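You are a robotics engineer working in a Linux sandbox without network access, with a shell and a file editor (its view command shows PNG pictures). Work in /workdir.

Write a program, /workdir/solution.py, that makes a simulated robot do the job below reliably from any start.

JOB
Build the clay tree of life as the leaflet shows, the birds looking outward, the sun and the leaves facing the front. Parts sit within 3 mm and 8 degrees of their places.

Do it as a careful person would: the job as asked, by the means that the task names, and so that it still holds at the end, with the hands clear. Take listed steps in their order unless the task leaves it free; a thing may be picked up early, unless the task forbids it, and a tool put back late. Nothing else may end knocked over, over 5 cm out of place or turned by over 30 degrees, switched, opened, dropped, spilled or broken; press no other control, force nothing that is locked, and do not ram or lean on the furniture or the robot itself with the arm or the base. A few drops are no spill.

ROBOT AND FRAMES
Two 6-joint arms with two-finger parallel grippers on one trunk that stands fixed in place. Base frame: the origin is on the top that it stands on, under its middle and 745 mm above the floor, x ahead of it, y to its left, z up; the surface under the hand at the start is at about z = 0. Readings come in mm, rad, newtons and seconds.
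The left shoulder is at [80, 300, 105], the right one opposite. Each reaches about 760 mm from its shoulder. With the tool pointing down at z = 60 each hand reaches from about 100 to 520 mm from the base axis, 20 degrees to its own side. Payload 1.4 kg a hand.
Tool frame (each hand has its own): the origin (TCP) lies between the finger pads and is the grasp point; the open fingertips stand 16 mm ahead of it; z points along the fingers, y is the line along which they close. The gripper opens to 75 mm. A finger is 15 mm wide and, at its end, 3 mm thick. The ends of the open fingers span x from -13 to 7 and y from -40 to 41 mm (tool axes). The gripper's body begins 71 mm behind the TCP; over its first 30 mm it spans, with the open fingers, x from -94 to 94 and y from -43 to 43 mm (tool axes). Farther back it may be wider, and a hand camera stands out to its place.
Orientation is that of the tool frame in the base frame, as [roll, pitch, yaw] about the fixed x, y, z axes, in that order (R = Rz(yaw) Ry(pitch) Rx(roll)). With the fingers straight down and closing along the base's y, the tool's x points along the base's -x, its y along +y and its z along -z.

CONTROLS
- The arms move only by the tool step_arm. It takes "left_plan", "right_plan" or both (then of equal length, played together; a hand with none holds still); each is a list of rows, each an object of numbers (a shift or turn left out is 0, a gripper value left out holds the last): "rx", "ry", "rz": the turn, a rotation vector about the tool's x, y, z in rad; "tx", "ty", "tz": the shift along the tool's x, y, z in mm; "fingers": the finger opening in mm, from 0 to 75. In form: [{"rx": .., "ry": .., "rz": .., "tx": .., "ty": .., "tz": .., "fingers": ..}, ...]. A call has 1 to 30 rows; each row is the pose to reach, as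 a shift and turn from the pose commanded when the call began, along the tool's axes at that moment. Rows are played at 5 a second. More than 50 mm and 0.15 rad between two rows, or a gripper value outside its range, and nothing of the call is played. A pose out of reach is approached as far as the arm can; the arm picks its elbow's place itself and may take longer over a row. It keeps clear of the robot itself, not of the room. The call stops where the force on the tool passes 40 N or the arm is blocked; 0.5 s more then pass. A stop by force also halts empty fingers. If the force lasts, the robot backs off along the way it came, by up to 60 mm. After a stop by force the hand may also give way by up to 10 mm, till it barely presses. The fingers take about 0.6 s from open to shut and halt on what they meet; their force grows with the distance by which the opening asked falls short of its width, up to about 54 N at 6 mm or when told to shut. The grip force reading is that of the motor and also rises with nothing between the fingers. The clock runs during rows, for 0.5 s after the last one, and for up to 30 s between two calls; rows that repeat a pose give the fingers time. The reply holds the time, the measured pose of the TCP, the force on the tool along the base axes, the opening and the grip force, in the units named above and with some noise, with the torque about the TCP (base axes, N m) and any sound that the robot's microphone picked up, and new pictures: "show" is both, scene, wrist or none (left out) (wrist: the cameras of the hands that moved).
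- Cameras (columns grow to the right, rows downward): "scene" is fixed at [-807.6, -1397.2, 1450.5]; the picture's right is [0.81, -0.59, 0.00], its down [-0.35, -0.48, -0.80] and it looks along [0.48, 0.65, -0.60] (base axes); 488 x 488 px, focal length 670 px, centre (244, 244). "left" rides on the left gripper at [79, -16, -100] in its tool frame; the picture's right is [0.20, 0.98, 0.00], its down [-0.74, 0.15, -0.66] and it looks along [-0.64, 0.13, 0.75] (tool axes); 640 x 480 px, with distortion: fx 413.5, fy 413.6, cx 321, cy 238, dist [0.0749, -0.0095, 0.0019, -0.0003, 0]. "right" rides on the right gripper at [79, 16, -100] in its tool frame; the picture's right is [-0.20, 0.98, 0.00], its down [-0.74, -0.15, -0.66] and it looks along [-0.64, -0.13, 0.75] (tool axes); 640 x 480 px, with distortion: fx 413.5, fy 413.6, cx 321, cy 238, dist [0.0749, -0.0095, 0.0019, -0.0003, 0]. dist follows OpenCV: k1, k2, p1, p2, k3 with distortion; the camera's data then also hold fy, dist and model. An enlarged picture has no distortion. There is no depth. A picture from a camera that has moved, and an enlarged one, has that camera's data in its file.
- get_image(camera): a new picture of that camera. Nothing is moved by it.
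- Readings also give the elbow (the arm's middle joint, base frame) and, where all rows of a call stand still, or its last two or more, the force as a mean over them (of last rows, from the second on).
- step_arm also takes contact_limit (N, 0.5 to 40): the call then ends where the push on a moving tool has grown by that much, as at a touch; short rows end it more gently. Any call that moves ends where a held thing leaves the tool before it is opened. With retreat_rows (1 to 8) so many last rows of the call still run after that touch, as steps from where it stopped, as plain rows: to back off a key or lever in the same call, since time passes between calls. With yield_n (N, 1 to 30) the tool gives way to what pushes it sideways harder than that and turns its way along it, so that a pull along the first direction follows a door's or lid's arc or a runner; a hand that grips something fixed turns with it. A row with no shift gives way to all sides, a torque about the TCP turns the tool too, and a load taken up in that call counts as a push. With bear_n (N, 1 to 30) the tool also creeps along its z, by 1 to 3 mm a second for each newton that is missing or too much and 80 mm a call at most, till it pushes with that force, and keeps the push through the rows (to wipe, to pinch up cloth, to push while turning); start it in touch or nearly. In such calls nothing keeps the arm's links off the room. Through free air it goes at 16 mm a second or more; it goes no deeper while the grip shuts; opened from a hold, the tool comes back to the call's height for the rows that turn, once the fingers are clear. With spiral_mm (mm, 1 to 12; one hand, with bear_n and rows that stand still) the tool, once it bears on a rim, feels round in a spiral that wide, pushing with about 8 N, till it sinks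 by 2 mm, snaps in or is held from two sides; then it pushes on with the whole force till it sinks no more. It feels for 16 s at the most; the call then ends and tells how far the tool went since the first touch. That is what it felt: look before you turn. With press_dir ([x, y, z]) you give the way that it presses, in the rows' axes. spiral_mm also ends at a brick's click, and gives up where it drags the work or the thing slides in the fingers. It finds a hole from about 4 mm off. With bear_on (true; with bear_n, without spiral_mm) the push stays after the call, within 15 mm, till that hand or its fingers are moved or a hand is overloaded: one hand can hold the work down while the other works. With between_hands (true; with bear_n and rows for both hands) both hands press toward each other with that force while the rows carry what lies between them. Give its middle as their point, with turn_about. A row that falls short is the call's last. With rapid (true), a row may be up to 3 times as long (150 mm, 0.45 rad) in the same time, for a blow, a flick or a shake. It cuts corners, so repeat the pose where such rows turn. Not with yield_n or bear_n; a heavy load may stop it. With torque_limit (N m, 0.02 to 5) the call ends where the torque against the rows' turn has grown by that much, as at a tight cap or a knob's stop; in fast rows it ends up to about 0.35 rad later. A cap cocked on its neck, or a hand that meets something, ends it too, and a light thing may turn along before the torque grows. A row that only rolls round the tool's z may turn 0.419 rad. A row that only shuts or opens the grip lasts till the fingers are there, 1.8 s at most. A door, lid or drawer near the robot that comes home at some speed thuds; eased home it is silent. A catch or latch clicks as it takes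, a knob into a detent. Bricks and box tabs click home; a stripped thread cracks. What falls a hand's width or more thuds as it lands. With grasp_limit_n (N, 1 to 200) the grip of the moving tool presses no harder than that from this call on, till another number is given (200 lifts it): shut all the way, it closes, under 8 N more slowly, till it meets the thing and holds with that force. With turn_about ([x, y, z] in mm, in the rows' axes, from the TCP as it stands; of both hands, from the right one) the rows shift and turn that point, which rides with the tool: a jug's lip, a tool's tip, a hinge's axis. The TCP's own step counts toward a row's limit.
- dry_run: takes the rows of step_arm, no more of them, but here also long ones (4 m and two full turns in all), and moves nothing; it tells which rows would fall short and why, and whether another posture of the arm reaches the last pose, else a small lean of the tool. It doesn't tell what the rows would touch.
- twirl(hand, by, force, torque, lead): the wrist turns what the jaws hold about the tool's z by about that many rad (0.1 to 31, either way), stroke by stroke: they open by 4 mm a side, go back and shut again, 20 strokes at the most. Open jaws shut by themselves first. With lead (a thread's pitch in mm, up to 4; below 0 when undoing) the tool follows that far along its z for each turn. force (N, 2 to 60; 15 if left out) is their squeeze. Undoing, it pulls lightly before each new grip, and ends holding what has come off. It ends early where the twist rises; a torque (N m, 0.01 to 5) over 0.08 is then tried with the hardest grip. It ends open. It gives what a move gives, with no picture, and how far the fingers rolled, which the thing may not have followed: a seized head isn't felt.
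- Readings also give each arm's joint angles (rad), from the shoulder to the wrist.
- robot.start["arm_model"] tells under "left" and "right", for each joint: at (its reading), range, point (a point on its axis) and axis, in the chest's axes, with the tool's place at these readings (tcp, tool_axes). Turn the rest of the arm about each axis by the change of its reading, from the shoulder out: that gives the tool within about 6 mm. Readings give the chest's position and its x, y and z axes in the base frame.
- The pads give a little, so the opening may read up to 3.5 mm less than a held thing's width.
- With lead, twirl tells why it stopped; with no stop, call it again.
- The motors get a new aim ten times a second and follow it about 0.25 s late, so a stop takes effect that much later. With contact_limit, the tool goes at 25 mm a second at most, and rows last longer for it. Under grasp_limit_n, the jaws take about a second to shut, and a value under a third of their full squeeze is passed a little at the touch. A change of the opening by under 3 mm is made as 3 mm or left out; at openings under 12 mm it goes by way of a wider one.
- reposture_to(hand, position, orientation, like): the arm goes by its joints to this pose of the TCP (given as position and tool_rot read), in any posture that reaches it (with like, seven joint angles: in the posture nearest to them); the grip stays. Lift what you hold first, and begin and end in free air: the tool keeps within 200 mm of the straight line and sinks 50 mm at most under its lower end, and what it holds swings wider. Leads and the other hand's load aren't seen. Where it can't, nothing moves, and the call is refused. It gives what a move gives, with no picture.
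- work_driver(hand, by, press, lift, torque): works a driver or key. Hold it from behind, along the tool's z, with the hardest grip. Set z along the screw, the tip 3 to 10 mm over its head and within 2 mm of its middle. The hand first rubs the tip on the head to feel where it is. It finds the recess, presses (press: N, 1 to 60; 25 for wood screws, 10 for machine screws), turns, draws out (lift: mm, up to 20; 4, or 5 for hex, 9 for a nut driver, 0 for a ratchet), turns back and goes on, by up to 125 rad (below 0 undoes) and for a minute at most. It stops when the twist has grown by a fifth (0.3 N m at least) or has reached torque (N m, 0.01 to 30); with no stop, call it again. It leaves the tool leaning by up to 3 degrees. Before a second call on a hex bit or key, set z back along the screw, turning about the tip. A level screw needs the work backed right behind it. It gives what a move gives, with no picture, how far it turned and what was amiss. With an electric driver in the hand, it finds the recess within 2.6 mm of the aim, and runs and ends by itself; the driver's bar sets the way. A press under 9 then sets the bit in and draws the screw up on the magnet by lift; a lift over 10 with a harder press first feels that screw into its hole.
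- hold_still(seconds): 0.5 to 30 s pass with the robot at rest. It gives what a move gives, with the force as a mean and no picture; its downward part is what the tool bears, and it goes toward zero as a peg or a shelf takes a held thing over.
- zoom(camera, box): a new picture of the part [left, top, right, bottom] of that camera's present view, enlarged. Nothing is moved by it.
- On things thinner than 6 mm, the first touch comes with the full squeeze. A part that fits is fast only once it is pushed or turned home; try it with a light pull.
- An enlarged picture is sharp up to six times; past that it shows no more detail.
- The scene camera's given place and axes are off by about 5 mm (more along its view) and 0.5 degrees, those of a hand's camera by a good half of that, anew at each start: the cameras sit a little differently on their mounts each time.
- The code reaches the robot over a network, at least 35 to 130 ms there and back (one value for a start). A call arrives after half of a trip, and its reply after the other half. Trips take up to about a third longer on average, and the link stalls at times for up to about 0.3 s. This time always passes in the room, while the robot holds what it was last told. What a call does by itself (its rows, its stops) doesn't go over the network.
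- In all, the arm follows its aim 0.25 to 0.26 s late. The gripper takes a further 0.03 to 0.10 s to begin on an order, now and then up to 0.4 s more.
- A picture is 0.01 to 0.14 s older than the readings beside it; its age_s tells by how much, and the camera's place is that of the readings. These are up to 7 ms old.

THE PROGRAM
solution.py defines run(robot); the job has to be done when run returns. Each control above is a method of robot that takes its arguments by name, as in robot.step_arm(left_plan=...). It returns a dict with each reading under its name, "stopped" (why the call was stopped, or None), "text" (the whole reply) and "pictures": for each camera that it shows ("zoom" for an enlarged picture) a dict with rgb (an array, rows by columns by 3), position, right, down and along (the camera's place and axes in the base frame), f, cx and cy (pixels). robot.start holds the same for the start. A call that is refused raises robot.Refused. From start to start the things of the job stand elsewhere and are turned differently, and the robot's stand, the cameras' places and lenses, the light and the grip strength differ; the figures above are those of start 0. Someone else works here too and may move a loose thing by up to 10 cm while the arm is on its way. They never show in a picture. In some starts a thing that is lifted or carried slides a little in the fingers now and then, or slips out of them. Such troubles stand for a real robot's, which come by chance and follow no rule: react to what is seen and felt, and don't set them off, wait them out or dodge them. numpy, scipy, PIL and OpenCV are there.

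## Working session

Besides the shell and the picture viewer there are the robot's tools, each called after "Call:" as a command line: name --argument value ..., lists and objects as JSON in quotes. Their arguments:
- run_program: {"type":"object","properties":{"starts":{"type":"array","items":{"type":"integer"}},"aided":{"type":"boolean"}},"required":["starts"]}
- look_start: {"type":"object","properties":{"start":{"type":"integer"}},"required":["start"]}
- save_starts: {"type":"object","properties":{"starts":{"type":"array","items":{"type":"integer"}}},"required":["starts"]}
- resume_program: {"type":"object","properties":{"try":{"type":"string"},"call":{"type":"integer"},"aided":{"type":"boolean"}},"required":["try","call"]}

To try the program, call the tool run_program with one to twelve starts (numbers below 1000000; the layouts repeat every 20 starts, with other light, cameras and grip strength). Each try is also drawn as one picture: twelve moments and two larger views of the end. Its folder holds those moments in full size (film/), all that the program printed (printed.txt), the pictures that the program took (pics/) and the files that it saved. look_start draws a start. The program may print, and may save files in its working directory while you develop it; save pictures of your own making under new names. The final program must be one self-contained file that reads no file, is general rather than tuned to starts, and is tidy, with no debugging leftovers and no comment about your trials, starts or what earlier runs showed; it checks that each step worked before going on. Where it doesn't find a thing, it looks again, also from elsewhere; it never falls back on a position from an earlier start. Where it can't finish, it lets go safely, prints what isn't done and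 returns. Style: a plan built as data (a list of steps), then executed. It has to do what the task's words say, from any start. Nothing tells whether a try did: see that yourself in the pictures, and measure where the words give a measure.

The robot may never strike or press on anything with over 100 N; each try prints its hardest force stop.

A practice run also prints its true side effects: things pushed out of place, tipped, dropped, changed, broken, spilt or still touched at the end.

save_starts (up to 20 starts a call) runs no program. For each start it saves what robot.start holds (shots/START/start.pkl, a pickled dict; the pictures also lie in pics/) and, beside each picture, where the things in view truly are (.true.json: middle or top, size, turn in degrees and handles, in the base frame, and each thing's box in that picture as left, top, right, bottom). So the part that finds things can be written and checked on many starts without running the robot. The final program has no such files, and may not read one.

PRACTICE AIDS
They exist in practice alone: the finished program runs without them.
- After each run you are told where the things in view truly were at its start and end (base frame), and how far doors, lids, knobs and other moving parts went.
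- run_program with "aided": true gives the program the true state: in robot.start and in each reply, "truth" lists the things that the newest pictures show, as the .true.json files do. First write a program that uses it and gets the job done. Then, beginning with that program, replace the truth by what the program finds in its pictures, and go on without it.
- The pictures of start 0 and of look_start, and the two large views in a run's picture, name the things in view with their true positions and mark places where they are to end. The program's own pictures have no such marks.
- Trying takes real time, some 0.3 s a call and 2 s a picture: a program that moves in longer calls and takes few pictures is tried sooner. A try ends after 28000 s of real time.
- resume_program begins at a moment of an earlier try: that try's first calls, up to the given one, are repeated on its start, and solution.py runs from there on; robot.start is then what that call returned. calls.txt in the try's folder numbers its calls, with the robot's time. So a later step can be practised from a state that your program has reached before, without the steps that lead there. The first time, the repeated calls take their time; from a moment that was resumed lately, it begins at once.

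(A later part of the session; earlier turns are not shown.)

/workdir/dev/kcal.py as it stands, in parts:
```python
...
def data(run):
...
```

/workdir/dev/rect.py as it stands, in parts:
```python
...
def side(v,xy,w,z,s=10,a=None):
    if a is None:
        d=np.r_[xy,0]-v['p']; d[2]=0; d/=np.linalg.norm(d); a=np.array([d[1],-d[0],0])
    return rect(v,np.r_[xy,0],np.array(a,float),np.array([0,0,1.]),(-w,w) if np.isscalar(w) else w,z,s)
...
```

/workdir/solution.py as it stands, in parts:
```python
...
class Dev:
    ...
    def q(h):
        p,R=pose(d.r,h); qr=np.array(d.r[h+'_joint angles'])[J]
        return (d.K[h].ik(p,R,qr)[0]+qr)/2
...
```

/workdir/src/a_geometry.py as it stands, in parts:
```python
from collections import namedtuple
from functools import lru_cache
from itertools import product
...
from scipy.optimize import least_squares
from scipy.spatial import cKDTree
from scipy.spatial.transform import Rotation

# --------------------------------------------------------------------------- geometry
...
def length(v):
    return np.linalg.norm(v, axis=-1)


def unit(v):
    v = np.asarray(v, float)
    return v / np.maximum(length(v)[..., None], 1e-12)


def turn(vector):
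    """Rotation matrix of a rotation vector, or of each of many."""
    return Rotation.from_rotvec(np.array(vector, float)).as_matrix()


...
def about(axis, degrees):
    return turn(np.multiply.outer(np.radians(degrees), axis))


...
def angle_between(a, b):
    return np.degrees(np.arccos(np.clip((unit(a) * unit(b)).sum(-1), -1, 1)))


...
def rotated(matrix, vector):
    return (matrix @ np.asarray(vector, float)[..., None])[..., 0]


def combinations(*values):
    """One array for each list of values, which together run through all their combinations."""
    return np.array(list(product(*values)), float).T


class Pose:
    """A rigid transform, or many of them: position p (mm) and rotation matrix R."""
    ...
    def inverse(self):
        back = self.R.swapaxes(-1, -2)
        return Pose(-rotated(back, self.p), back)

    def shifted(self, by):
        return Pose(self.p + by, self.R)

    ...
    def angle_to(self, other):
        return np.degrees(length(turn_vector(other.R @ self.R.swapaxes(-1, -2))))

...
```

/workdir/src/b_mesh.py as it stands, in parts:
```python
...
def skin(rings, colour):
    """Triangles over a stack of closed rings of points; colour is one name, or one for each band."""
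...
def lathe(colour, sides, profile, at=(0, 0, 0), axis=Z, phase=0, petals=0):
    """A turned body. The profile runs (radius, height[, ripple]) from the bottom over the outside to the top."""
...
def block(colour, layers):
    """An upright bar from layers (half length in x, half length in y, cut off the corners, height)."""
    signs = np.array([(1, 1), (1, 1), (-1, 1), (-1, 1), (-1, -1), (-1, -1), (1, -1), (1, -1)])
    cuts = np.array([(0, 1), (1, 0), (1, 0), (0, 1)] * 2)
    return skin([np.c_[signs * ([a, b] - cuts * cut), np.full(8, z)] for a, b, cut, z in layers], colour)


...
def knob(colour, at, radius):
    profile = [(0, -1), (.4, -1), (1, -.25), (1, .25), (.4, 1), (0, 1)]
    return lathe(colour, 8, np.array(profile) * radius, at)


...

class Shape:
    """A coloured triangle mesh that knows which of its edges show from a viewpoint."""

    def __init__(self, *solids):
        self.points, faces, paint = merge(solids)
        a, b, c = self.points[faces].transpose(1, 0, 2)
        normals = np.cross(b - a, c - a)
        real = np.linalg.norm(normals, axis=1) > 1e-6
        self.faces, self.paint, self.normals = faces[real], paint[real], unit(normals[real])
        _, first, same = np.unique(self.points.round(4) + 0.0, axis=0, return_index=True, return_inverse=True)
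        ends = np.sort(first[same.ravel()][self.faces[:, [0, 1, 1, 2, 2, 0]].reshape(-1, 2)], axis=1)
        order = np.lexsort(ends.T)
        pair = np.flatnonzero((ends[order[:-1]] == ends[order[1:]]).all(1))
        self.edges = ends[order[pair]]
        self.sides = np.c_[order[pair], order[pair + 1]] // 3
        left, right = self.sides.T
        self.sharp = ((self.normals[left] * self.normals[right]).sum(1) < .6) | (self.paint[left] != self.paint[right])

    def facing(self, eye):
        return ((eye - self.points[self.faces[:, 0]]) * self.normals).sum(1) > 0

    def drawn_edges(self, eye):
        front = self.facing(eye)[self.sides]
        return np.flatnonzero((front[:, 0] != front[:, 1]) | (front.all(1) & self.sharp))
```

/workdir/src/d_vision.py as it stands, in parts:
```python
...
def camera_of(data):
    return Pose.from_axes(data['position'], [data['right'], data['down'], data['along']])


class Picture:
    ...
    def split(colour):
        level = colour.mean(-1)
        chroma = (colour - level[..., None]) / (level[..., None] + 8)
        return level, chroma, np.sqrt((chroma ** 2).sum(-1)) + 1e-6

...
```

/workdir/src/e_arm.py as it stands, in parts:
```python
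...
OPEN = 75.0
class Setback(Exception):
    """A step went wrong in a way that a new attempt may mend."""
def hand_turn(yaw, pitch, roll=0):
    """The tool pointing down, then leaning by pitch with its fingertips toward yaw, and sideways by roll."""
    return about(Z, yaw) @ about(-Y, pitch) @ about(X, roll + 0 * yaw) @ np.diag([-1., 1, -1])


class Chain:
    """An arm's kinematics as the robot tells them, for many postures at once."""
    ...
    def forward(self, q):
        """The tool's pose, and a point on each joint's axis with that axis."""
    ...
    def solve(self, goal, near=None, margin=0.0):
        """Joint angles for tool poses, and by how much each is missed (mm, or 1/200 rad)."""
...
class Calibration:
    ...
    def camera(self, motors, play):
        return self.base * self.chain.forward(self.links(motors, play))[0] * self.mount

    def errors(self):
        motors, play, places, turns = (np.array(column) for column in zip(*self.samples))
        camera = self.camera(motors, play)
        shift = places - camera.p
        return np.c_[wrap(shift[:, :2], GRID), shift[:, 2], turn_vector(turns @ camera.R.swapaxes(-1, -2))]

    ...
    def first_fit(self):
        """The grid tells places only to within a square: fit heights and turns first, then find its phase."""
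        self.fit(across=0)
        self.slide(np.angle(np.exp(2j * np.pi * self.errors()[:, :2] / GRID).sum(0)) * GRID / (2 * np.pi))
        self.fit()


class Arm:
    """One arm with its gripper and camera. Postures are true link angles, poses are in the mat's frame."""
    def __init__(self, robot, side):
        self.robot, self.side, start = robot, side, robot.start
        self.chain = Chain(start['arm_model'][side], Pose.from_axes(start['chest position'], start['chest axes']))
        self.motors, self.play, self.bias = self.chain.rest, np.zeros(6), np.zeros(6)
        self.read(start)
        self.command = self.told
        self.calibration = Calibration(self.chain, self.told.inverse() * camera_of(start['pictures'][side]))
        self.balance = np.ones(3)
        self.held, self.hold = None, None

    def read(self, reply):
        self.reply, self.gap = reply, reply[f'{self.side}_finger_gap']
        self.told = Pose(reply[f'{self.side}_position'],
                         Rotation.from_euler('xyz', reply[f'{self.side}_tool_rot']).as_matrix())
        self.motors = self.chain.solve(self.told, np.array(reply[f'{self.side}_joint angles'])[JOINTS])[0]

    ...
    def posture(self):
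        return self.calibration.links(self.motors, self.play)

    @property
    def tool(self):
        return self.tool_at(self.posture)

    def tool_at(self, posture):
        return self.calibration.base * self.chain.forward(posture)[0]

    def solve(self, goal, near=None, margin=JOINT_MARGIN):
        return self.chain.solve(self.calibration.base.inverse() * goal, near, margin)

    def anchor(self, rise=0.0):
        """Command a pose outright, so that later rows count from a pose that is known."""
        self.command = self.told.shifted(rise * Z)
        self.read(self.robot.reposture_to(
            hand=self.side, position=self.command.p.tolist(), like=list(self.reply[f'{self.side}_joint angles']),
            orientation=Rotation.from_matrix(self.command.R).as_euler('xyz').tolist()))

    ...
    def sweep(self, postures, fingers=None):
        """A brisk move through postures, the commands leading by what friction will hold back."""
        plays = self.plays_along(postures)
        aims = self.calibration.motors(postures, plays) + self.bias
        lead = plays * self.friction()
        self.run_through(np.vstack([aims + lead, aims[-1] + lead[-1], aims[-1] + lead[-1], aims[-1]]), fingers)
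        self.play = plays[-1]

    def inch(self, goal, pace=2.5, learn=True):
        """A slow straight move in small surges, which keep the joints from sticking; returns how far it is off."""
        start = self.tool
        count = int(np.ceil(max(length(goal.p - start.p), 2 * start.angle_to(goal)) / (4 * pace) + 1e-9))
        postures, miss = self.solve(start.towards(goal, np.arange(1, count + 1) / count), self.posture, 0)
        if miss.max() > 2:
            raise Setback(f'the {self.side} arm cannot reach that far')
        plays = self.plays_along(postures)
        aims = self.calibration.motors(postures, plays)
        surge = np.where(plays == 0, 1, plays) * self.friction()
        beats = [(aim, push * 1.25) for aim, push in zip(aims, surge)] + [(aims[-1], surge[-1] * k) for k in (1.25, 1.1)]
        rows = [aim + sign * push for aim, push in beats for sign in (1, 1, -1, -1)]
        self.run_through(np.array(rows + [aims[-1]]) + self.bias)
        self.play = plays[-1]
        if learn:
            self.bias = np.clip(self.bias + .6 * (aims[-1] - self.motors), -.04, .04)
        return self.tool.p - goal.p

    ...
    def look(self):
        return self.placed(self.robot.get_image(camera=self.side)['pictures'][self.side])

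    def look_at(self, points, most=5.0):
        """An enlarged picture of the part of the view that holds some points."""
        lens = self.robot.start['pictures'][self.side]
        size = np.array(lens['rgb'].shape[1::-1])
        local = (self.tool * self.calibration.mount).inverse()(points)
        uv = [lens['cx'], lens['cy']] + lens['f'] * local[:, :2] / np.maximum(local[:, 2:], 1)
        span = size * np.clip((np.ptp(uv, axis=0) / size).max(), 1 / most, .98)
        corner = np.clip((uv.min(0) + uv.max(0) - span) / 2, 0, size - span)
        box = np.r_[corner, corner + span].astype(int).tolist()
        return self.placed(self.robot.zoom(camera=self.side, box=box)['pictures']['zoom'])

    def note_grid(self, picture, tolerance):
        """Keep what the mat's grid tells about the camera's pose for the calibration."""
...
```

View /tmp/m.png

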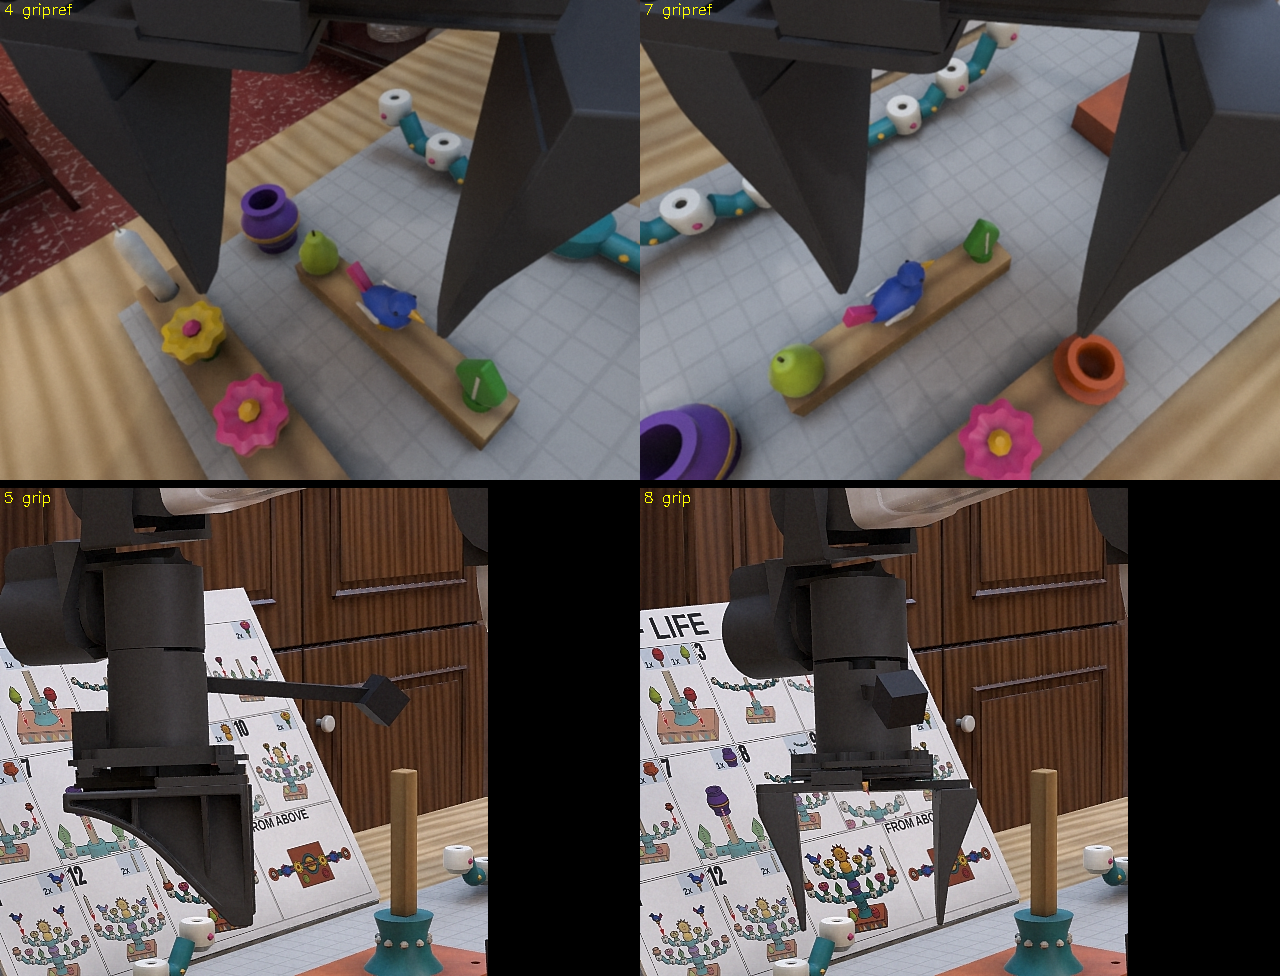

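```bash
cd /workdir && python3 - <<'EOF'
p='/workdir/src/b_mesh.py'; s=open(p).read()
s=s.replace('''    def facing(self, eye):''','''    @cached_property
    def cloud(self):
        """Points about 3 mm apart all over the surface."""
        a, b, c = self.points[self.faces].transpose(1, 0, 2)
        area = np.cumsum(length(np.cross(b - a, c - a))) / 2
        k = np.searchsorted(area, np.arange(0, area[-1], 2.0))
        u, v = np.sort(np.outer(np.arange(len(k)), [.754878, .569840]) % 1).T[..., None]
        return thinned(np.r_[self.points, a[k] * u + b[k] * (v - u) + c[k] * (1 - v)], 3)

    def facing(self, eye):''')
s=s.replace('''class Shape:''','''def thinned(points, spacing):
    return points[np.unique(np.floor(points / spacing), axis=0, return_index=True)[1]]


class Shape:''')
open(p,'w').write(s)
p='/workdir/src/a_geometry.py'; s=open(p).read()
s=s.replace("from functools import lru_cache","from functools import cached_property, lru_cache").replace("from scipy.spatial import cKDTree\n","from scipy.spatial import cKDTree\nfrom scipy.spatial.distance import cdist\n")
open(p,'w').write(s)
EOF
cat > src/f_room.py <<'EOF'
# --------------------------------------------------------------------------- what is where, and ways round it

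def finger_section(z):
    """Where a finger begins and ends along the tool's x, and how thick it is, at a depth z."""
    return np.interp(z, (-50, 16), (-94, -10)), 7, np.interp(z, (-60, 16), (23, 3))


@lru_cache(None)
def hand_shape(gap, side):
    """The gripper as it hides things from a camera."""
    def finger(sign):
        rings = []
        for z in (-60, -50, 16):
            back, front, thick = finger_section(z)
            ring = [(front, 0), (front, thick), (back, thick), (back, 0)][::sign]
            rings.append([(x, sign * (gap / 2 + y), z) for x, y in ring])
        return skin([[np.mean(rings[0], 0)] * 4] + rings + [[np.mean(rings[-1], 0)] * 4], 'dark')

    rails, faces, paint = block('dark', [(0, 0, 0, -84), (52, 45, 0, -84), (52, 45, 0, -58), (0, 0, 0, -58)])
    return Shape(finger(1), finger(-1), (rails - 43 * X, faces, paint),
                 lathe('dark', 8, [(0, -240), (34, -240), (34, -84), (0, -84)], -44 * X),
                 knob('dark', (88, -18 * side, -110), 19))


@lru_cache(None)
def hand_spheres(gap, side):
    """Spheres (x, y, z, radius) that fill the gripper and its camera."""
    spheres = []
    for z in (14.5, 10.5, 6, 1, -5, -12, -20, -29, -39, -50):
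        back, front, thick = finger_section(z)
        row = np.linspace(back + thick / 2, front - thick / 2, int((front - back) / max(thick, 4.5)) + 2)
        spheres += [(x, sign * (gap + thick) / 2, z, thick / 2) for x in row for sign in (1, -1)]
    spheres += [(x, y, -71, 13) for x in (-84, -64, -44, -24, -4) for y in (-34, -17, 0, 17, 34)]
    spheres += [(-44, 0, z, 31) for z in (-100, -125, -150)] + [(-80, 0, -95, 20), (86, -17 * side, -108, 20)]
    spheres += [(x, -side * (x + 44) / 7.6, -114, 7) for x in (-5, 10, 25, 40, 55)]
    return np.array(spheres)


def arm_spheres(arm, postures, gap):
    """Centres (postures x spheres x 3) and radii of spheres that fill an arm; its base and upper arm come first."""
    tool, pivots, _ = arm.chain.forward(postures)
    weights = np.vstack([np.linspace(np.eye(6)[a], np.eye(6)[a + 1], n, endpoint=False)
                         for a, n in ((0, 2), (1, 6), (2, 6), (3, 2), (4, 1))])
    hand = hand_spheres(round(gap), arm.sign)
    centres = np.concatenate([weights @ pivots, tool(hand[:, :3])], 1)
    return arm.calibration.base(centres), np.r_[[55] * 2, [42] * 6, [38] * 6, [42] * 3, hand[:, 3]]


class Thing:
    """A part, a rack or the trunk. Its place counts from its carrier: another thing, a hand, or else the mat."""

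    def __init__(self, kind, place, shape=None):
        self.kind, self.place, self.shape, self.carrier = kind, place, shape or SHAPES[kind], None

    @property
    def pose(self):
        return self.carrier.pose * self.place if self.carrier else self.place

    def put(self, pose, carrier=None):
        self.carrier, self.place = carrier, carrier.pose.inverse() * pose if carrier else pose

    @property
    def cloud(self):
        return self.pose(self.shape.cloud)


class Room:
    """The things on the mat and round it, and the arms among them."""

    def __init__(self, arms):
        self.arms, self.things, self.racks = arms, [], []
        self.strangers = np.zeros((0, 3))     # points in things beside the mat that have no part in the job
        self.floor = 185.0                    # the hands stay this high till the things are known
        self.far_edge = 420.0                 # behind it the leaflet leans

    def other(self, arm):
        return self.arms[arm is self.arms[0]]

    def obstacles(self, *without):
        standing = [t.cloud for t in self.things + self.racks if t not in without and t.carrier not in self.arms]
        return cKDTree(np.vstack(standing + [self.strangers]))

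    def screens(self, *without):
        """Everything that may hide something from a camera, as (shape, pose)."""
        hands = [(hand_shape(round(arm.gap), arm.sign), arm.pose) for arm in self.arms]
        return hands + [(t.shape, t.pose) for t in self.things + self.racks if t not in without]

    def clearance(self, arm, postures, obstacles, gap=None, laden=True, company=True):
        """How near the arm, with its load, comes to anything at each posture."""
        postures = np.atleast_2d(postures)
        centres, radii = arm_spheres(arm, postures, arm.gap if gap is None else gap)
        own = length(centres[:, 17:, None] - centres[:, None, :6]) - radii[17:, None] - radii[:6]
        free = own.min((1, 2)) - 15
        if laden and arm.held:
            load = (arm.tool_at(postures) * arm.held.place)(thinned(arm.held.shape.cloud, 10))
            centres, radii = np.concatenate([centres, load], 1), np.r_[radii, np.full(load.shape[1], 2)]
        if company:
            other = self.other(arm)
            theirs, their_radii = arm_spheres(other, other.posture[None], other.gap)
            apart = (cdist(centres.reshape(-1, 3), theirs[0]) - their_radii).min(1).reshape(len(postures), -1)
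            free = np.minimum(free, (apart - radii).min(1) - 25)
        centres, radii = centres[:, 5:], radii[5:]
        near = obstacles.query(centres, distance_upper_bound=110)[0]
        behind = .4 * centres[..., 2] - .92 * (centres[..., 0] - self.far_edge)
        near[:, 3:] = np.minimum(near, np.minimum(centres[..., 2] - self.floor, behind))[:, 3:]
        return np.minimum(free, (near - radii).min(1))

    def way(self, arm, goal, gap, company=True):
        """Postures that lead to a goal well clear of everything, or None."""
        start, obstacles = arm.posture, self.obstacles()
        ends = np.minimum(self.clearance(arm, [start, goal], obstacles, gap, company=company) - 2, 25)

        def raised(posture, by):
            return np.clip(posture - np.array([0, 1.2, .3, 0, 0, 0]) * by / 500, arm.chain.low + .1, arm.chain.high)

        routes = [[start, raised(start, a), raised(goal, b), goal] for a, b in product((0, 30, 70, 130, 200), repeat=2)]
        routes.sort(key=lambda route: np.abs(np.diff(route, axis=0)).max(1).sum())
        chance = np.random.default_rng(0)
        for _ in range(120):
            middle = start + (goal - start) * chance.uniform(.2, .8, 6) + chance.normal(0, .25, 6)
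            middle = np.clip(raised(middle, 120), arm.chain.low + .1, arm.chain.high - .1)
            routes.append([start, raised(start, chance.uniform(0, 100)), middle,
                           raised(goal, chance.uniform(0, 100)), goal])
        for route in routes:
            postures = np.vstack([start] + [arm.between(a, b) for a, b in zip(route, route[1:])])
            gone = np.r_[0, np.cumsum(length(np.diff(arm.tool_at(postures).p, axis=0)))]
            needed = np.minimum(np.minimum(ends[0] + .15 * gone, ends[1] + .15 * (gone[-1] - gone)), 25)
            if (self.clearance(arm, postures, obstacles, gap, company=company) >= needed).all():
                return postures[1:]
        return None

    def travel(self, arm, goal, fingers=None):
        """Take an arm to a posture, if need be after getting the other one out of its way."""
        if np.abs(goal - arm.posture).max() < .02 and fingers is None:
            return
        gap = max(arm.gap, fingers or 0)
        way = self.way(arm, goal, gap)
        if way is None and self.way(arm, goal, gap, company=False) is not None:
            self.park(self.other(arm))
            way = self.way(arm, goal, gap)
        if way is None:
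            raise Setback(f'the {arm.side} arm finds no free way')
        arm.sweep(way, fingers)

    def park(self, arm):
        """Fold an arm up high on its own side."""
        obstacles = self.obstacles()
        for swing, lean in product((.25, .6, 0, -.3), (-.35, -.6)):
            goal = np.array([swing * arm.sign * arm.chain.axes[0, 2], lean, 1.55, 1.25, np.pi / 2, 0])
            way = self.way(arm, goal, arm.gap) if self.clearance(arm, goal, obstacles)[0] > 25 else None
            if way is not None:
                return arm.sweep(way)
        raise Setback(f'the {arm.side} arm cannot be put out of the way')

    def view(self, arm, target, distances, cost, avoid=()):
        """Take a hand's camera to where it sees a point best; cost rates the lines of sight. False if none will do.

        avoid lists postures of the other arm that must stay free and must not block the view.
        """
        yaw, pitch, roll, row, distance = combinations(range(-180, 180, 15), range(-10, 60, 10), (-25, 0, 25),
                                                       (-.3, -.1, .1), distances)
        turns, mount = hand_turn(yaw, pitch, roll), arm.calibration.mount
        sight = rotated(turns @ mount.R, unit(np.outer(row, Y) + Z)) * distance[:, None]
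        postures, miss = arm.solve(Pose(target - sight - turns @ mount.p, turns))
        rating = cost(sight) + np.abs(roll) / 100 + .3 * np.abs(postures - arm.posture).max(1)
        obstacles, other = self.obstacles(), self.other(arm)
        theirs, their_radii = arm_spheres(other, np.reshape(avoid, (-1, 6)) if len(avoid) else other.posture[None],
                                          other.gap)
        theirs, their_radii = theirs.reshape(-1, 3), np.tile(their_radii, len(theirs))
        for k in [k for k in np.argsort(rating) if miss[k] < 1][:400]:
            line = target - np.outer(np.arange(35, distance[k] - 40, 5), unit(sight[k]))
            centres, radii = arm_spheres(arm, postures[k][None], OPEN)
            if (obstacles.query(line)[0].min() < 7 or (cdist(line, theirs) - their_radii).min() < 7
                    or (cdist(centres[0], theirs) - their_radii - radii[:, None]).min() < 55
                    or self.clearance(arm, postures[k], obstacles, OPEN, company=False)[0] < 20):
                continue
            try:
                self.travel(arm, postures[k], OPEN)
                return True
            except Setback:
                if arm.reply['stopped']:
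                    raise
        return False


EOF
python3 - <<'EOF'
p='/workdir/src/e_arm.py'; s=open(p).read()
s=s.replace('''        self.robot, self.side, start = robot, side, robot.start
''','''        self.robot, self.side, self.sign, start = robot, side, 1 if side == 'left' else -1, robot.start
''')
s=s.replace("        self.balance = np.ones(3)\n        self.held, self.hold = None, None\n","        self.balance, self.held = np.ones(3), None\n")
s=s.replace("    def tool(self):\n","    def pose(self):\n").replace("start = self.tool\n","start = self.pose\n").replace("return self.tool.p - goal.p","return self.pose.p - goal.p").replace("(self.tool * self.calibration.mount)","(self.pose * self.calibration.mount)")
s=s.replace('''    def anchor(self''','''    def between(self, a, b):
        """Postures from a to b, a brisk row apart."""
        path = self.tool_at(np.linspace(a, b, 5))
        count = max(length(np.diff(path.p, axis=0)).sum() / 22, np.abs(b - a).max() / .08)
        return np.linspace(a, b, int(np.ceil(count)) + 1)[1:]

    def anchor(self''')
open(p,'w').write(s)
EOF
cat > dev/hooks.py <<'EOF'


# ======== dev hooks (never in the final program)
import pickle, time, traceback
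LOG=[]; CALLS=[0]
class Counting:
    def __init__(s,robot): s.r=robot; s.start=robot.start; s.Refused=robot.Refused
    def __getattr__(s,name):
        if name.startswith('__'): raise AttributeError(name)
        f=getattr(s.r,name)
        def call(**kw):
            CALLS[0]+=1; r=f(**kw)
            extra=[l for l in r['text'].split('\n') if not l.startswith(('clock','left','right','chest','picture'))]
            if name not in('get_image','zoom') and extra: note('text',name,extra)
            return r
        return call
_txt=[]
def note(*a):
    f=lambda x: np.array2string(x,precision=2,suppress_small=True,max_line_width=200) if isinstance(x,np.ndarray) else f'{x:.2f}' if isinstance(x,float) else str(x)
    _txt.append(f'[{CALLS[0]}] '+' '.join(map(f,a)))
def flush():
    open('log.txt','w').write('\n'.join(_txt)+'\n'); pickle.dump(LOG,open('log.pkl','wb'))
_placed=Arm.placed
def placed(self,data):
    p=_placed(self,data); p.call=CALLS[0]
    LOG.append(dict(t='pic',call=CALLS[0],side=self.side,data={k:v for k,v in data.items() if k!='rgb'},p=p.camera.p,R=p.camera.R,balance=self.balance,tp=self.pose.p,tR=self.pose.R,gap=self.gap,motors=self.motors,play=self.play))
    return p
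Arm.placed=placed
EOF
cat > dev/build.sh <<'EOF'
#!/bin/sh
# build.sh [experiment.py] : with an experiment the dev hooks are added
cd /workdir
if [ -n "$1" ]; then cat src/*.py dev/hooks.py "$@" > solution.py; else cat src/*.py > solution.py; fi
python3 -m py_compile solution.py
EOF
chmod +x dev/build.sh
cat > dev/x_survey.py <<'EOF'
def run(robot):
    robot=Counting(robot)
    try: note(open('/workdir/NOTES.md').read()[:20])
    except Exception as e: note('cannot read',e)
    try:
        arms=[Arm(robot,s) for s in('left','right')]; room=Room(arms)
        for a in arms: a.anchor(30)
        for a in arms: room.park(a)
        for a in arms:
            for x,y,az in [(430,430,30),(260,430,100),(260,290,-90),(430,290,0),(430,150,-30),(260,150,-100),(260,0,-70),(430,0,-45)]:
                want=about(Z,az*a.sign)@unit([1,0,-1.7]); t=time.process_time()
                ok=room.view(a,np.array([x,y*a.sign,0.]),(300,360,420),lambda s: angle_between(s,want)/20+length(s)/300)
                p=a.look(); g=a.note_grid(p,.1)
                note(a.side,x,y,ok,a.pose.p,a.posture,g is not None,time.process_time()-t)
            a.calibration.first_fit(); note(a.calibration.errors()*[1,1,1,1e3,1e3,1e3])
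            room.park(a)
    except Exception: note(traceback.format_exc())
    flush()
EOF
dev/build.sh dev/x_survey.py
cat > dev/fake.py <<'EOF'
# a kinematic stand-in for the robot, to try planning code offline
from vt import *
class Fake:
    class Refused(Exception): pass
    def __init__(s,n=0):
        s.start=pickle.load(open(f'/workdir/shots/{n}/start.pkl','rb')); s.r=dict(s.start); s.r['text']=''; s.calls=0
        s.ch={h:Chain(s.start['arm_model'][h],Pose((0,0,105))) for h in('left','right')}
        s.cmd={h:s.ch[h].tool for h in s.ch}; s.q={h:s.ch[h].rest for h in s.ch}
        s.mount={h:s.cmd[h].inverse()*camera_of(s.start['pictures'][h]) for h in s.ch}
    def set(s,h,P):
        s.cmd[h]=P; s.q[h],m=s.ch[h].solve(P,s.q[h]); assert m<1,m
        s.r[h+'_position']=P.p; s.r[h+'_tool_rot']=Rotation.from_matrix(P.R).as_euler('xyz'); s.r[h+'_joint angles']=np.insert(s.q[h],2,0)
    def reposture_to(s,hand,position,orientation,like=None): s.set(hand,Pose(position,Rotation.from_euler('xyz',orientation).as_matrix())); return dict(s.r)
    def step_arm(s,left_plan=None,right_plan=None,**k):
        s.calls+=1
        for h,rows in(('left',left_plan),('right',right_plan)):
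            if rows:
                assert len(rows)<=30; c=s.cmd[h]
                for r in rows:
                    P=c*Pose([r['tx'],r['ty'],r['tz']],turn([r['rx'],r['ry'],r['rz']])); assert length(P.p-s.cmd[h].p)<50 and P.angle_to(s.cmd[h])<8.59
                    s.set(h,P)
                    if 'fingers' in r: s.r[h+'_finger_gap']=r['fingers']
        return dict(s.r)
    def get_image(s,camera):
        c=s.cmd[camera]*s.mount[camera]; d=dict(s.start['pictures'][camera],position=c.p,right=c.R[:,0],down=c.R[:,1],along=c.R[:,2]); return dict(pictures={camera:d},text='')
EOF
cd dev && cat > /tmp/t3.py <<'EOF'
import sys; sys.path.insert(0,'/workdir/dev')
from fake import *
robot=Fake(); arms=[Arm(robot,s) for s in('left','right')]; room=Room(arms)
for a in arms: a.anchor(30)
for a in arms: room.park(a); print(a.pose.p)
for a in arms:
    for x,y,az in [(430,430,30),(260,430,100),(260,290,-90),(430,290,0),(430,150,-30),(260,150,-100),(260,0,-70),(430,0,-45)]:
        want=about(Z,az*a.sign)@unit([1,0,-1.7]); t=time.process_time(); T=np.array([x,y*a.sign,0.])
        ok=room.view(a,T,(300,360,420),lambda s: angle_between(s,want)/20+length(s)/300)
        s=T-(a.pose*a.calibration.mount).p
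        print(a.side,x,y,ok,a.pose.p,a.posture,s,round(time.process_time()-t,2),robot.calls)
    room.park(a)
EOF
python3 /tmp/t3.py
```

```text
Traceback (most recent call last):
  File "/tmp/t3.py", line 4, in <module>
    for a in arms: a.anchor(30)
                   ~~~~~~~~^^^^
  File "/workdir/src/e_arm.py", line 164, in anchor
    self.read(self.robot.reposture_to(
              ~~~~~~~~~~~~~~~~~~~~~~~^
  File "/workdir/dev/fake.py", line 13, in reposture_to
    def reposture_to(s,hand,position,orientation,like=None): s.set(hand,Pose(position,Rotation.from_euler('xyz',orientation).as_matrix())); return dict(s.r)
                                                             ~~~~~^^^^^^^^^^^^^^^^^^^^^^^^^^^^^^^^^^^^^^^^^^^^^^^^^^^^^^^^^^^^^^^^^^^^^^^^
  File "/workdir/dev/fake.py", line 11, in set
    s.cmd[h]=P; s.q[h],m=s.ch[h].solve(P,s.q[h]); assert m<1,m
                                                         ^^^
AssertionError: 4.949269042565993
```

```bash
cd /workdir && python3 - <<'EOF'
p='/workdir/src/e_arm.py'; s=open(p).read()
s=s.replace("def anchor(self, rise=0.0):","def anchor(self):").replace("self.command = self.told.shifted(rise * Z)","self.command = self.told")
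open(p,'w').write(s)
p='/workdir/src/f_room.py'; s=open(p).read()
s=s.replace('''            needed = np.minimum(np.minimum(ends[0] + .15 * gone, ends[1] + .15 * (gone[-1] - gone)), 25)
''','''            needed = np.minimum(*(np.clip(end + .15 * away, np.minimum(end + .6 * away, 0), 25)
                                  for end, away in zip(ends, (gone, gone[-1] - gone))))
''')
open(p,'w').write(s)
EOF
sed -i 's/anchor(30)/anchor()/' /tmp/t3.py dev/x_survey.py; python3 /tmp/t3.py
```

```text
[307.34 363.07 284.51]
[ 307.29 -363.26  284.56]
left 430 430 True [260.   364.15 235.38] [-0.31 -0.28  1.61  1.47  1.55 -0.05] [ 270.48  109.79 -302.02] 0.41 3
left 260 430 False [260.   364.15 235.38] [-0.31 -0.28  1.61  1.47  1.55 -0.05] [ 100.48  109.79 -302.02] 0.66 3
left 260 290 False [260.   364.15 235.38] [-0.31 -0.28  1.61  1.47  1.55 -0.05] [ 100.48  -30.21 -302.02] 0.47 3
left 430 290 True [262.84 267.   245.3 ] [-0.17 -0.4   1.71  1.44  1.31  0.62] [ 253.43   70.77 -327.4 ] 0.43 4
left 430 150 True [273.74 213.65 245.31] [ 0.07 -0.22  1.58  1.47  1.21  0.34] [ 254.86  -65.41 -327.41] 0.39 5
left 260 150 False [273.74 213.65 245.31] [ 0.07 -0.22  1.58  1.47  1.21  0.34] [  84.86  -65.41 -327.41] 0.69 5
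left 260 0 True [230.48 141.7  260.15] [ 1.05 -0.46  1.75  1.42  1.73 -1.64] [   3.1  -222.79 -356.03] 0.51 7
left 430 0 True [333.58 107.99 260.17] [ 0.88  0.01  1.39  1.38  1.87 -1.31] [ 114.09 -191.41 -356.06] 0.34 8
right 430 430 True [ 259.67 -365.97  235.62] [-0.32 -0.28  1.61  1.47  1.55 -0.06] [ 270.89 -108.44 -302.14] 0.39 10
right 260 430 False [ 259.67 -365.97  235.62] [-0.32 -0.28  1.61  1.47  1.55 -0.06] [ 100.89 -108.44 -302.14] 0.65 10
right 260 290 False [ 259.67 -365.97  235.62] [-0.32 -0.28  1.61  1.47  1.55 -0.06] [ 100.89   31.56 -302.14] 0.47 10
right 430 290 True [ 261.85 -268.46  244.72] [-0.18 -0.4   1.71  1.44  1.31  0.62] [ 254.32  -69.78 -326.93] 0.44 11
right 430 150 True [ 273.61 -215.41  244.73] [ 0.06 -0.22  1.59  1.47  1.21  0.34] [ 255.13   66.72 -326.93] 0.4 12
right 260 150 False [ 273.61 -215.41  244.73] [ 0.06 -0.22  1.59  1.47  1.21  0.34] [  85.13   66.72 -326.93] 0.68 12
right 260 0 True [ 230.95 -140.13  261.03] [ 1.06 -0.45  1.74  1.42  1.73 -1.64] [   2.59  221.67 -356.73] 0.51 14
right 430 0 True [ 334.77 -106.86  261.05] [ 0.88  0.02  1.37  1.38  1.87 -1.31] [ 113.09  190.7  -356.76] 0.34 15
```

```bash
cd /workdir && sed -i 's/(-.3, -.1, .1), distances)/(-.45, -.2, .05), distances)/; s/self.floor = 185.0 /self.floor = 175.0 /' src/f_room.py && sed -i 's/(300,360,420)/(300,350,400,460,520)/' /tmp/t3.py dev/x_survey.py && python3 /tmp/t3.py | head -10
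```

```text
[307.34 363.07 284.51]
[ 307.29 -363.26  284.56]
left 430 430 True [346.76 376.37 214.6 ] [-0.25  0.    1.46  1.35  1.66  0.26] [ 168.91  122.08 -281.24] 0.56 3
left 260 430 False [346.76 376.37 214.6 ] [-0.25  0.    1.46  1.35  1.66  0.26] [  -1.09  122.08 -281.24] 0.86 3
left 260 290 False [346.76 376.37 214.6 ] [-0.25  0.    1.46  1.35  1.66  0.26] [  -1.09  -17.92 -281.24] 0.66 3
left 430 290 True [331.1  285.16 214.59] [ 0.06 -0.1   1.55  1.34  1.59  0.05] [ 207.32   21.28 -281.24] 0.59 4
left 430 150 True [341.91 195.25 214.6 ] [ 0.35  0.01  1.45  1.34  1.51 -0.17] [ 190.2   -85.22 -281.24] 0.56 5
left 260 150 True [152.63 128.87 251.39] [ 0.85 -0.65  1.86  1.47  1.56  1.94] [ 161.44   60.36 -360.95] 0.88 6
left 260 0 True [229.7   94.27 214.59] [ 0.85 -0.1   1.55  1.37  1.42 -0.43] [  74.24 -194.74 -281.24] 0.58 8
left 430 0 True [356.62  66.51 214.62] [ 0.66  0.33  1.07  1.4   1.53 -0.12] [ 161.67 -131.55 -281.26] 0.57 9
```

```bash
cd /workdir && python3 - <<'EOF'
p='/workdir/src/f_room.py'; s=open(p).read()
s=s.replace('''    def view(self, arm, target''','''    def tour(self, arm, spots, need, count):
        """Yield pictures from high postures, each chosen to show the spots that most need it; need is used up."""
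        postures = self.chance.uniform([-.6, -.7, .8, 1.0, 1.0, -1.9], [1.2, .7, 2.0, 1.46, 2.14, 1.9], (2500, 6))
        postures[:, 0] *= -arm.sign * arm.chain.axes[0, 2]
        postures = postures[arm.tool_at(postures).p[:, 2] > 190]
        postures = postures[self.clearance(arm, postures, self.obstacles(), OPEN) > 22]
        cameras = arm.tool_at(postures) * arm.calibration.mount
        local = cameras.inverse()(spots)
        column, row = (local[..., k] / np.maximum(local[..., 2], 1) for k in (0, 1))
        free = (row > -.52) & (np.abs(column) < np.interp(row, (-.24, -.05, .3, .31), (.7, .2, .2, -1)))
        worth = free * np.minimum((330 / length(local)) ** 2 * cameras.p[:, 2:] / length(local), .7)
        for _ in range(count):
            k = np.argmax(worth @ need * (1 - .06 * np.abs(postures - arm.posture).max(1)))
            if self.try_travel(arm, postures[k]):
                need *= 1 - worth[k]
                yield arm.look()
            worth[k] = 0

    def view(self, arm, target''')
s=s.replace('''            try:
                self.travel(arm, postures[k], OPEN)
                return True
            except Setback:
                if arm.reply['stopped']:
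                    raise
        return False
''','''            if self.try_travel(arm, postures[k]):
                return True
        return False
''')
old=s[s.index("    def travel(self"):s.index("    def park(self")]
s=s.replace(old,'''    def try_travel(self, arm, goal, fingers=OPEN):
        """Take an arm to a posture, if need be after getting the other one out of its way. False if no way is free."""
        gap = max(arm.gap, fingers or 0)
        way = self.way(arm, goal, gap)
        if way is None and self.way(arm, goal, gap, company=False) is not None:
            self.park(self.other(arm))
            way = self.way(arm, goal, gap)
        if way is not None:
            arm.sweep(way, fingers)
        return way is not None

    def travel(self, arm, goal, fingers=None):
        if not self.try_travel(arm, goal, fingers):
            raise Setback(f'the {arm.side} arm finds no free way')

''')
s=s.replace("        chance = np.random.default_rng(0)\n","").replace(" chance."," self.chance.").replace("raised(goal, self.chance","raised(goal, self.chance")
s=s.replace("        self.far_edge = 420.0 ","        self.chance = np.random.default_rng(0)\n        self.far_edge = 420.0 ")
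open(p,'w').write(s)
p='/workdir/src/e_arm.py'; s=open(p).read()
s=s.replace("np.abs(b - a).max() / .08)","np.abs(b - a).max() / .08, 1)")
open(p,'w').write(s)
EOF
cat > /tmp/t3.py <<'EOF'
import sys; sys.path.insert(0,'/workdir/dev')
from fake import *
robot=Fake(); arms=[Arm(robot,s) for s in('left','right')]; room=Room(arms)
for a in arms: a.anchor()
for a in arms: room.park(a); print(a.pose.p)
spots=combinations(range(190,520,30),range(-480,560,40),[0]).T; need=np.ones(len(spots))
for a in arms:
    t=time.time(); need=np.where(spots[:,1]*a.sign>-60,1,need*.5)
    for p in room.tour(a,spots,need,9): print(a.side,a.pose.p,a.posture,round(time.time()-t,1),robot.calls)
    room.park(a); print((need.reshape(11,-1)*10).astype(int))
EOF
python3 /tmp/t3.py
```

```text
[307.34 363.07 284.51]
[ 307.29 -363.26  284.56]
left [324.33 115.97 257.04] [ 0.26 -0.11  1.58  1.37  1.13  1.88] 1.5 3
left [408.77 370.38 248.53] [-0.53  0.09  1.41  1.42  1.09  1.77] 1.6 4
left [ 277.82 -110.64  237.25] [0.89 0.5  0.87 1.39 1.29 1.56] 1.7 5
left [ 244.32 -151.47  243.1 ] [0.96 0.48 0.97 1.15 1.15 1.35] 1.7 6
left [276.7  258.48 261.31] [-0.21 -0.43  1.71  1.43  1.28  1.1 ] 1.8 7
left [295.18  39.53 266.04] [0.64 0.05 1.3  1.41 1.43 1.54] 1.8 8
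left [288.18 290.53 229.76] [-0.16 -0.35  1.73  1.37  1.5   0.88] 1.9 9
left [253.75 148.96 249.63] [ 1.13 -0.38  1.8   1.38  2.01 -1.43] 2.0 11
left [294.97 523.75 242.87] [-0.47 -0.07  1.55  1.37  1.88 -1.75] 2.0 12
[[ 5  5  5  5  5  5  1  1  1  0  0  0  2  1  1  3 10  3 10  3 10 10 10 10  3  3]
 [ 5  5  5  5  5  1  1  1  0  0  0  1  1  0  0  0  3  3  0  3  3  3  3 10  3  3]
 [ 5  5  5  5  2  1  1  1  0  1  0  1  1  0  0  0  0  1  0  1  3  3  3  1  3  3]
 [ 5  5  3  2  2  1  1  0  0  1  0  5  0  0  0  0  0  1  1  1  0  3  1  1  1  3]
 [ 5  3  3  2  2  2  0  0  0  1  0  5  0  0  0  0  0  1  0  1  1  0  1  1  1  1]
 [ 3  3  3  2  2  2  0  0  0  1  0  1  0  0  0  0  0  1  0  0  0  0  0  0  0  0]
 [ 3  3  3  3  2  1  0  0  0  1  1  0  0  0  0  0  0  1  0  0  0  0  0  0  0  1]
 [ 3  3  3  3  1  1  1  1  0  0  1  1  0  0  0  1  0  0  0  1  0  0  0  0  0  1]
 [ 3  3  3  3  1  1  1  1  0  0  1  1  1  0  0  1  2  2  0  0  0  0  0  0  1  2]
 [ 4  3  3  2  3  1  1  1  1  1  0  1  1  0  2  2  2  6  1  0  0  0  0  0  2  2]
 [ 4  3  2  3  3  2  1  1  2  2  1  2  2  2  2  2  6  6  3  0  1  0  0  0  1  3]]
right [ 292.03 -271.62  234.63] [-0.42 -0.4   1.9   1.36  1.05  1.32] 1.1 14
right [250.73 -51.74 281.79] [ 0.76 -0.11  1.38  1.43  1.54  1.63] 1.1 15
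right [294.89 -13.53 246.75] [ 0.63 -0.08  1.64  1.03  1.25  1.6 ] 1.2 16
right [ 295.73 -394.24  267.51] [ 0.12 -0.39  1.8   1.37  2.11 -1.63] 1.3 18
right [ 261.76 -172.83  255.87] [ 1.07 -0.53  1.93  1.32  2.06 -1.76] 1.4 19
right [ 231.28 -241.52  229.15] [-0.01 -0.53  1.84  1.41  1.36  0.63] 1.5 21
right [ 313.25 -375.71  248.69] [ 0.15 -0.51  1.98  1.16  2.04 -1.88] 1.6 23
right [ 271.9  -182.11  237.91] [ 0.77 -0.3   1.68  1.44  1.7  -1.32] 1.7 24
right [194.79 -49.81 243.87] [ 0.77 -0.03  1.46  1.43  1.18  0.55] 1.7 25
[[ 3  3 10 10  3 10 10  0  0  0  0  1  0  0  0  0  2  0  2  0  3  4  4  4  1  1]
 [ 3  0 10  3  3  3  3  3  0  0  0  0  0  0  0  0  0  0  0  0  1  1  1  4  1  1]
 [ 0  0  1  3  3  0  0  0  0  0  0  0  0  0  0  0  0  0  0  0  1  1  1  0  1  1]
 [ 0  0  0  1  0  0  0  0  0  0  0  0  0  0  0  0  0  0  0  0  0  1  0  0  0  1]
 [ 0  0  0  1  1  0  0  0  0  0  0  0  0  0  0  0  0  0  0  0  0  0  0  0  0  0]
 [ 0  0  0  0  0  0  0  0  1  0  0  0  0  0  0  0  0  0  0  0  0  0  0  0  0  0]
 [ 0  0  0  0  0  0  0  0  1  0  0  0  0  0  0  0  0  0  0  0  0  0  0  0  0  0]
 [ 1  0  0  0  0  0  0  0  0  0  0  0  0  0  0  0  0  0  0  0  0  0  0  0  0  0]
 [ 1  1  1  0  0  0  0  0  1  1  0  0  0  0  0  0  0  0  0  0  0  0  0  0  0  1]
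 [ 2  1  1  0  0  0  0  0  1  1  0  1  0  1  0  0  0  2  0  0  0  0  0  0  1  1]
 [ 4  2  2  0  0  0  0  2  1  2  1  1  1  1  0  0  1  1  1  0  0  0  0  0  0  1]]
```

```bash
cd /workdir && cat > dev/x_survey.py <<'EOF'
def run(robot):
    robot=Counting(robot)
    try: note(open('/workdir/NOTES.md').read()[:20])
    except Exception as e: note('cannot read',e)
    try:
        arms=[Arm(robot,s) for s in('left','right')]; room=Room(arms)
        for a in arms: a.anchor()
        for a in arms: room.park(a)
        spots=combinations(range(205,500,30),range(-500,520,40),[0]).T
        pics=[]
        for a in arms:
            need=np.where(spots[:,1]*a.sign>-110,1,.2)
            for p in room.tour(a,spots,need,11):
                g=a.note_grid(p,.1); note(a.side,a.pose.p,a.posture,g is not None); pics.append((a,p,a.motors,a.play))
            a.calibration.first_fit(); note(a.calibration.errors()*[1,1,1,1e3,1e3,1e3])
            room.park(a)
        pickle.dump([dict(side=a.side,call=p.call,rgb=p.rgb.astype(np.uint8),focal=p.focal,centre=p.centre,p=a.calibration.camera(m,pl).p,R=a.calibration.camera(m,pl).R,mp=a.calibration.mount.p,mR=a.calibration.mount.R) for a,p,m,pl in pics],open('survey.pkl','wb'))
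        a=arms[0]; g=Pose([330,250,200],hand_turn(-10,30)); room.travel(a,a.solve(g)[0]); note('sweep',a.pose.p-g.p)
        rng=np.random.default_rng(0)
        for i in range(16):
            g2=g.shifted(rng.uniform(-1,1,3)*(20,5,1.5,1.5)[i%4]); note('inch',a.inch(g2),a.bias*1e3)
    except Exception: note(traceback.format_exc())
    flush()
EOF
dev/build.sh dev/x_survey.py
```

```text
(no output)
```

Call:
run_program --starts '[5,10]'

```text
start 5: the program ran to its end; ended at 222 s after 71 calls; force stops 0; side effects: none; picture: runs/010_start5/film.png
truly, at the start (base frame, mm): tree trunk middle [330.0, 95.0, 90.0], turned -90.0 degrees; long bough middle [460.0, 315.0, 35.0], turned -90.0 degrees; trunk bead middle [330.0, 462.0, 29.0], turned -90.0 degrees; short bough middle [460.0, -260.0, 32.0], turned -90.0 degrees; clay sun middle [330.0, -342.0, 47.0], turned -90.0 degrees; clay leaf middle [330.0, 289.0, 37.0], turned -90.0 degrees; pink clay flower middle [245.0, 346.0, 33.0], turned -90.0 degrees; candle holder middle [245.0, 288.0, 29.0], turned -90.0 degrees; yellow clay flower middle [245.0, 404.0, 33.0], turned -90.0 degrees; clay bird middle [330.0, 347.0, 37.0], turned -90.0 degrees; thin candle middle [245.0, 462.0, 47.0], turned -90.0 degrees; clay leaf middle [245.0, -283.0, 37.0], turned -90.0 degrees; pink clay flower middle [330.0, -168.0, 33.0], turned -90.0 degrees; candle holder middle [330.0, -226.0, 29.0], turned -90.0 degrees; clay bird middle [245.0, -225.0, 37.0], turned -90.0 degrees; thin candle middle [245.0, -342.0, 47.0], turned -90.0 degrees
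truly, at the end (base frame, mm): tree trunk middle [330.0, 95.0, 90.0], turned -90.0 degrees; long bough middle [460.0, 315.0, 35.0], turned -90.0 degrees; trunk bead middle [330.0, 462.0, 29.0], turned -90.0 degrees; short bough middle [460.0, -260.0, 32.0], turned -90.0 degrees; clay sun middle [330.0, -342.0, 47.0], turned -90.0 degrees; clay leaf middle [330.0, 289.0, 37.0], turned -90.0 degrees; pink clay flower middle [245.0, 346.0, 33.0], turned -90.0 degrees; candle holder middle [245.0, 288.0, 29.0], turned -90.0 degrees; yellow clay flower middle [245.0, 404.0, 33.0], turned -90.0 degrees; clay bird middle [330.0, 347.0, 37.0], turned -90.0 degrees; thin candle middle [245.0, 462.0, 47.0], turned -90.0 degrees; clay leaf middle [245.0, -283.0, 37.0], turned -90.0 degrees; pink clay flower middle [330.0, -168.0, 33.0], turned -90.0 degrees; candle holder middle [330.0, -226.0, 29.0], turned -90.0 degrees; yellow clay flower middle [245.0, -168.0, 33.0], turned -90.0 degrees; clay bird middle [245.0, -225.0, 37.0], turned -90.0 degrees

start 10: the program ran to its end; ended at 225 s after 73 calls; force stops 0; side effects: none; picture: runs/010_start10/film.png
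truly, at the start (base frame, mm): tree trunk middle [330.0, 95.0, 90.0], turned -90.0 degrees; long bough middle [460.0, 315.0, 35.0], turned -90.0 degrees; trunk bead middle [330.0, 462.0, 29.0], turned -90.0 degrees; short bough middle [460.0, -260.0, 32.0], turned -90.0 degrees; clay sun middle [330.0, -342.0, 47.0], turned -90.0 degrees; clay leaf middle [330.0, 289.0, 37.0], turned -90.0 degrees; pink clay flower middle [245.0, 346.0, 33.0], turned -90.0 degrees; candle holder middle [245.0, 288.0, 29.0], turned -90.0 degrees; yellow clay flower middle [245.0, 404.0, 33.0], turned -90.0 degrees; clay bird middle [330.0, 347.0, 37.0], turned -90.0 degrees; thin candle middle [245.0, 462.0, 47.0], turned -90.0 degrees; clay leaf middle [245.0, -283.0, 37.0], turned -90.0 degrees; candle holder middle [330.0, -226.0, 29.0], turned -90.0 degrees; yellow clay flower middle [245.0, -168.0, 33.0], turned -90.0 degrees; thin candle middle [245.0, -342.0, 47.0], turned -90.0 degrees; clay pear middle [330.0, 404.0, 33.0], turned -90.0 degrees
truly, at the end (base frame, mm): tree trunk middle [330.0, 95.0, 90.0], turned -90.0 degrees; long bough middle [460.0, 315.0, 35.0], turned -90.0 degrees; trunk bead middle [330.0, 462.0, 29.0], turned -90.0 degrees; short bough middle [460.0, -260.0, 32.0], turned -90.0 degrees; clay sun middle [330.0, -342.0, 47.0], turned -90.0 degrees; clay leaf middle [330.0, 289.0, 37.0], turned -90.0 degrees; pink clay flower middle [245.0, 346.0, 33.0], turned -90.0 degrees; candle holder middle [245.0, 288.0, 29.0], turned -90.0 degrees; yellow clay flower middle [245.0, 404.0, 33.0], turned -90.0 degrees; clay bird middle [330.0, 347.0, 37.0], turned -90.0 degrees; thin candle middle [245.0, 462.0, 47.0], turned -90.0 degrees; clay leaf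 middle [245.0, -283.0, 37.0], turned -90.0 degrees; pink clay flower middle [330.0, -168.0, 33.0], turned -90.0 degrees; candle holder middle [330.0, -226.0, 29.0], turned -90.0 degrees; yellow clay flower middle [245.0, -168.0, 33.0], turned -90.0 degrees; clay bird middle [245.0, -225.0, 37.0], turned -90.0 degrees
```

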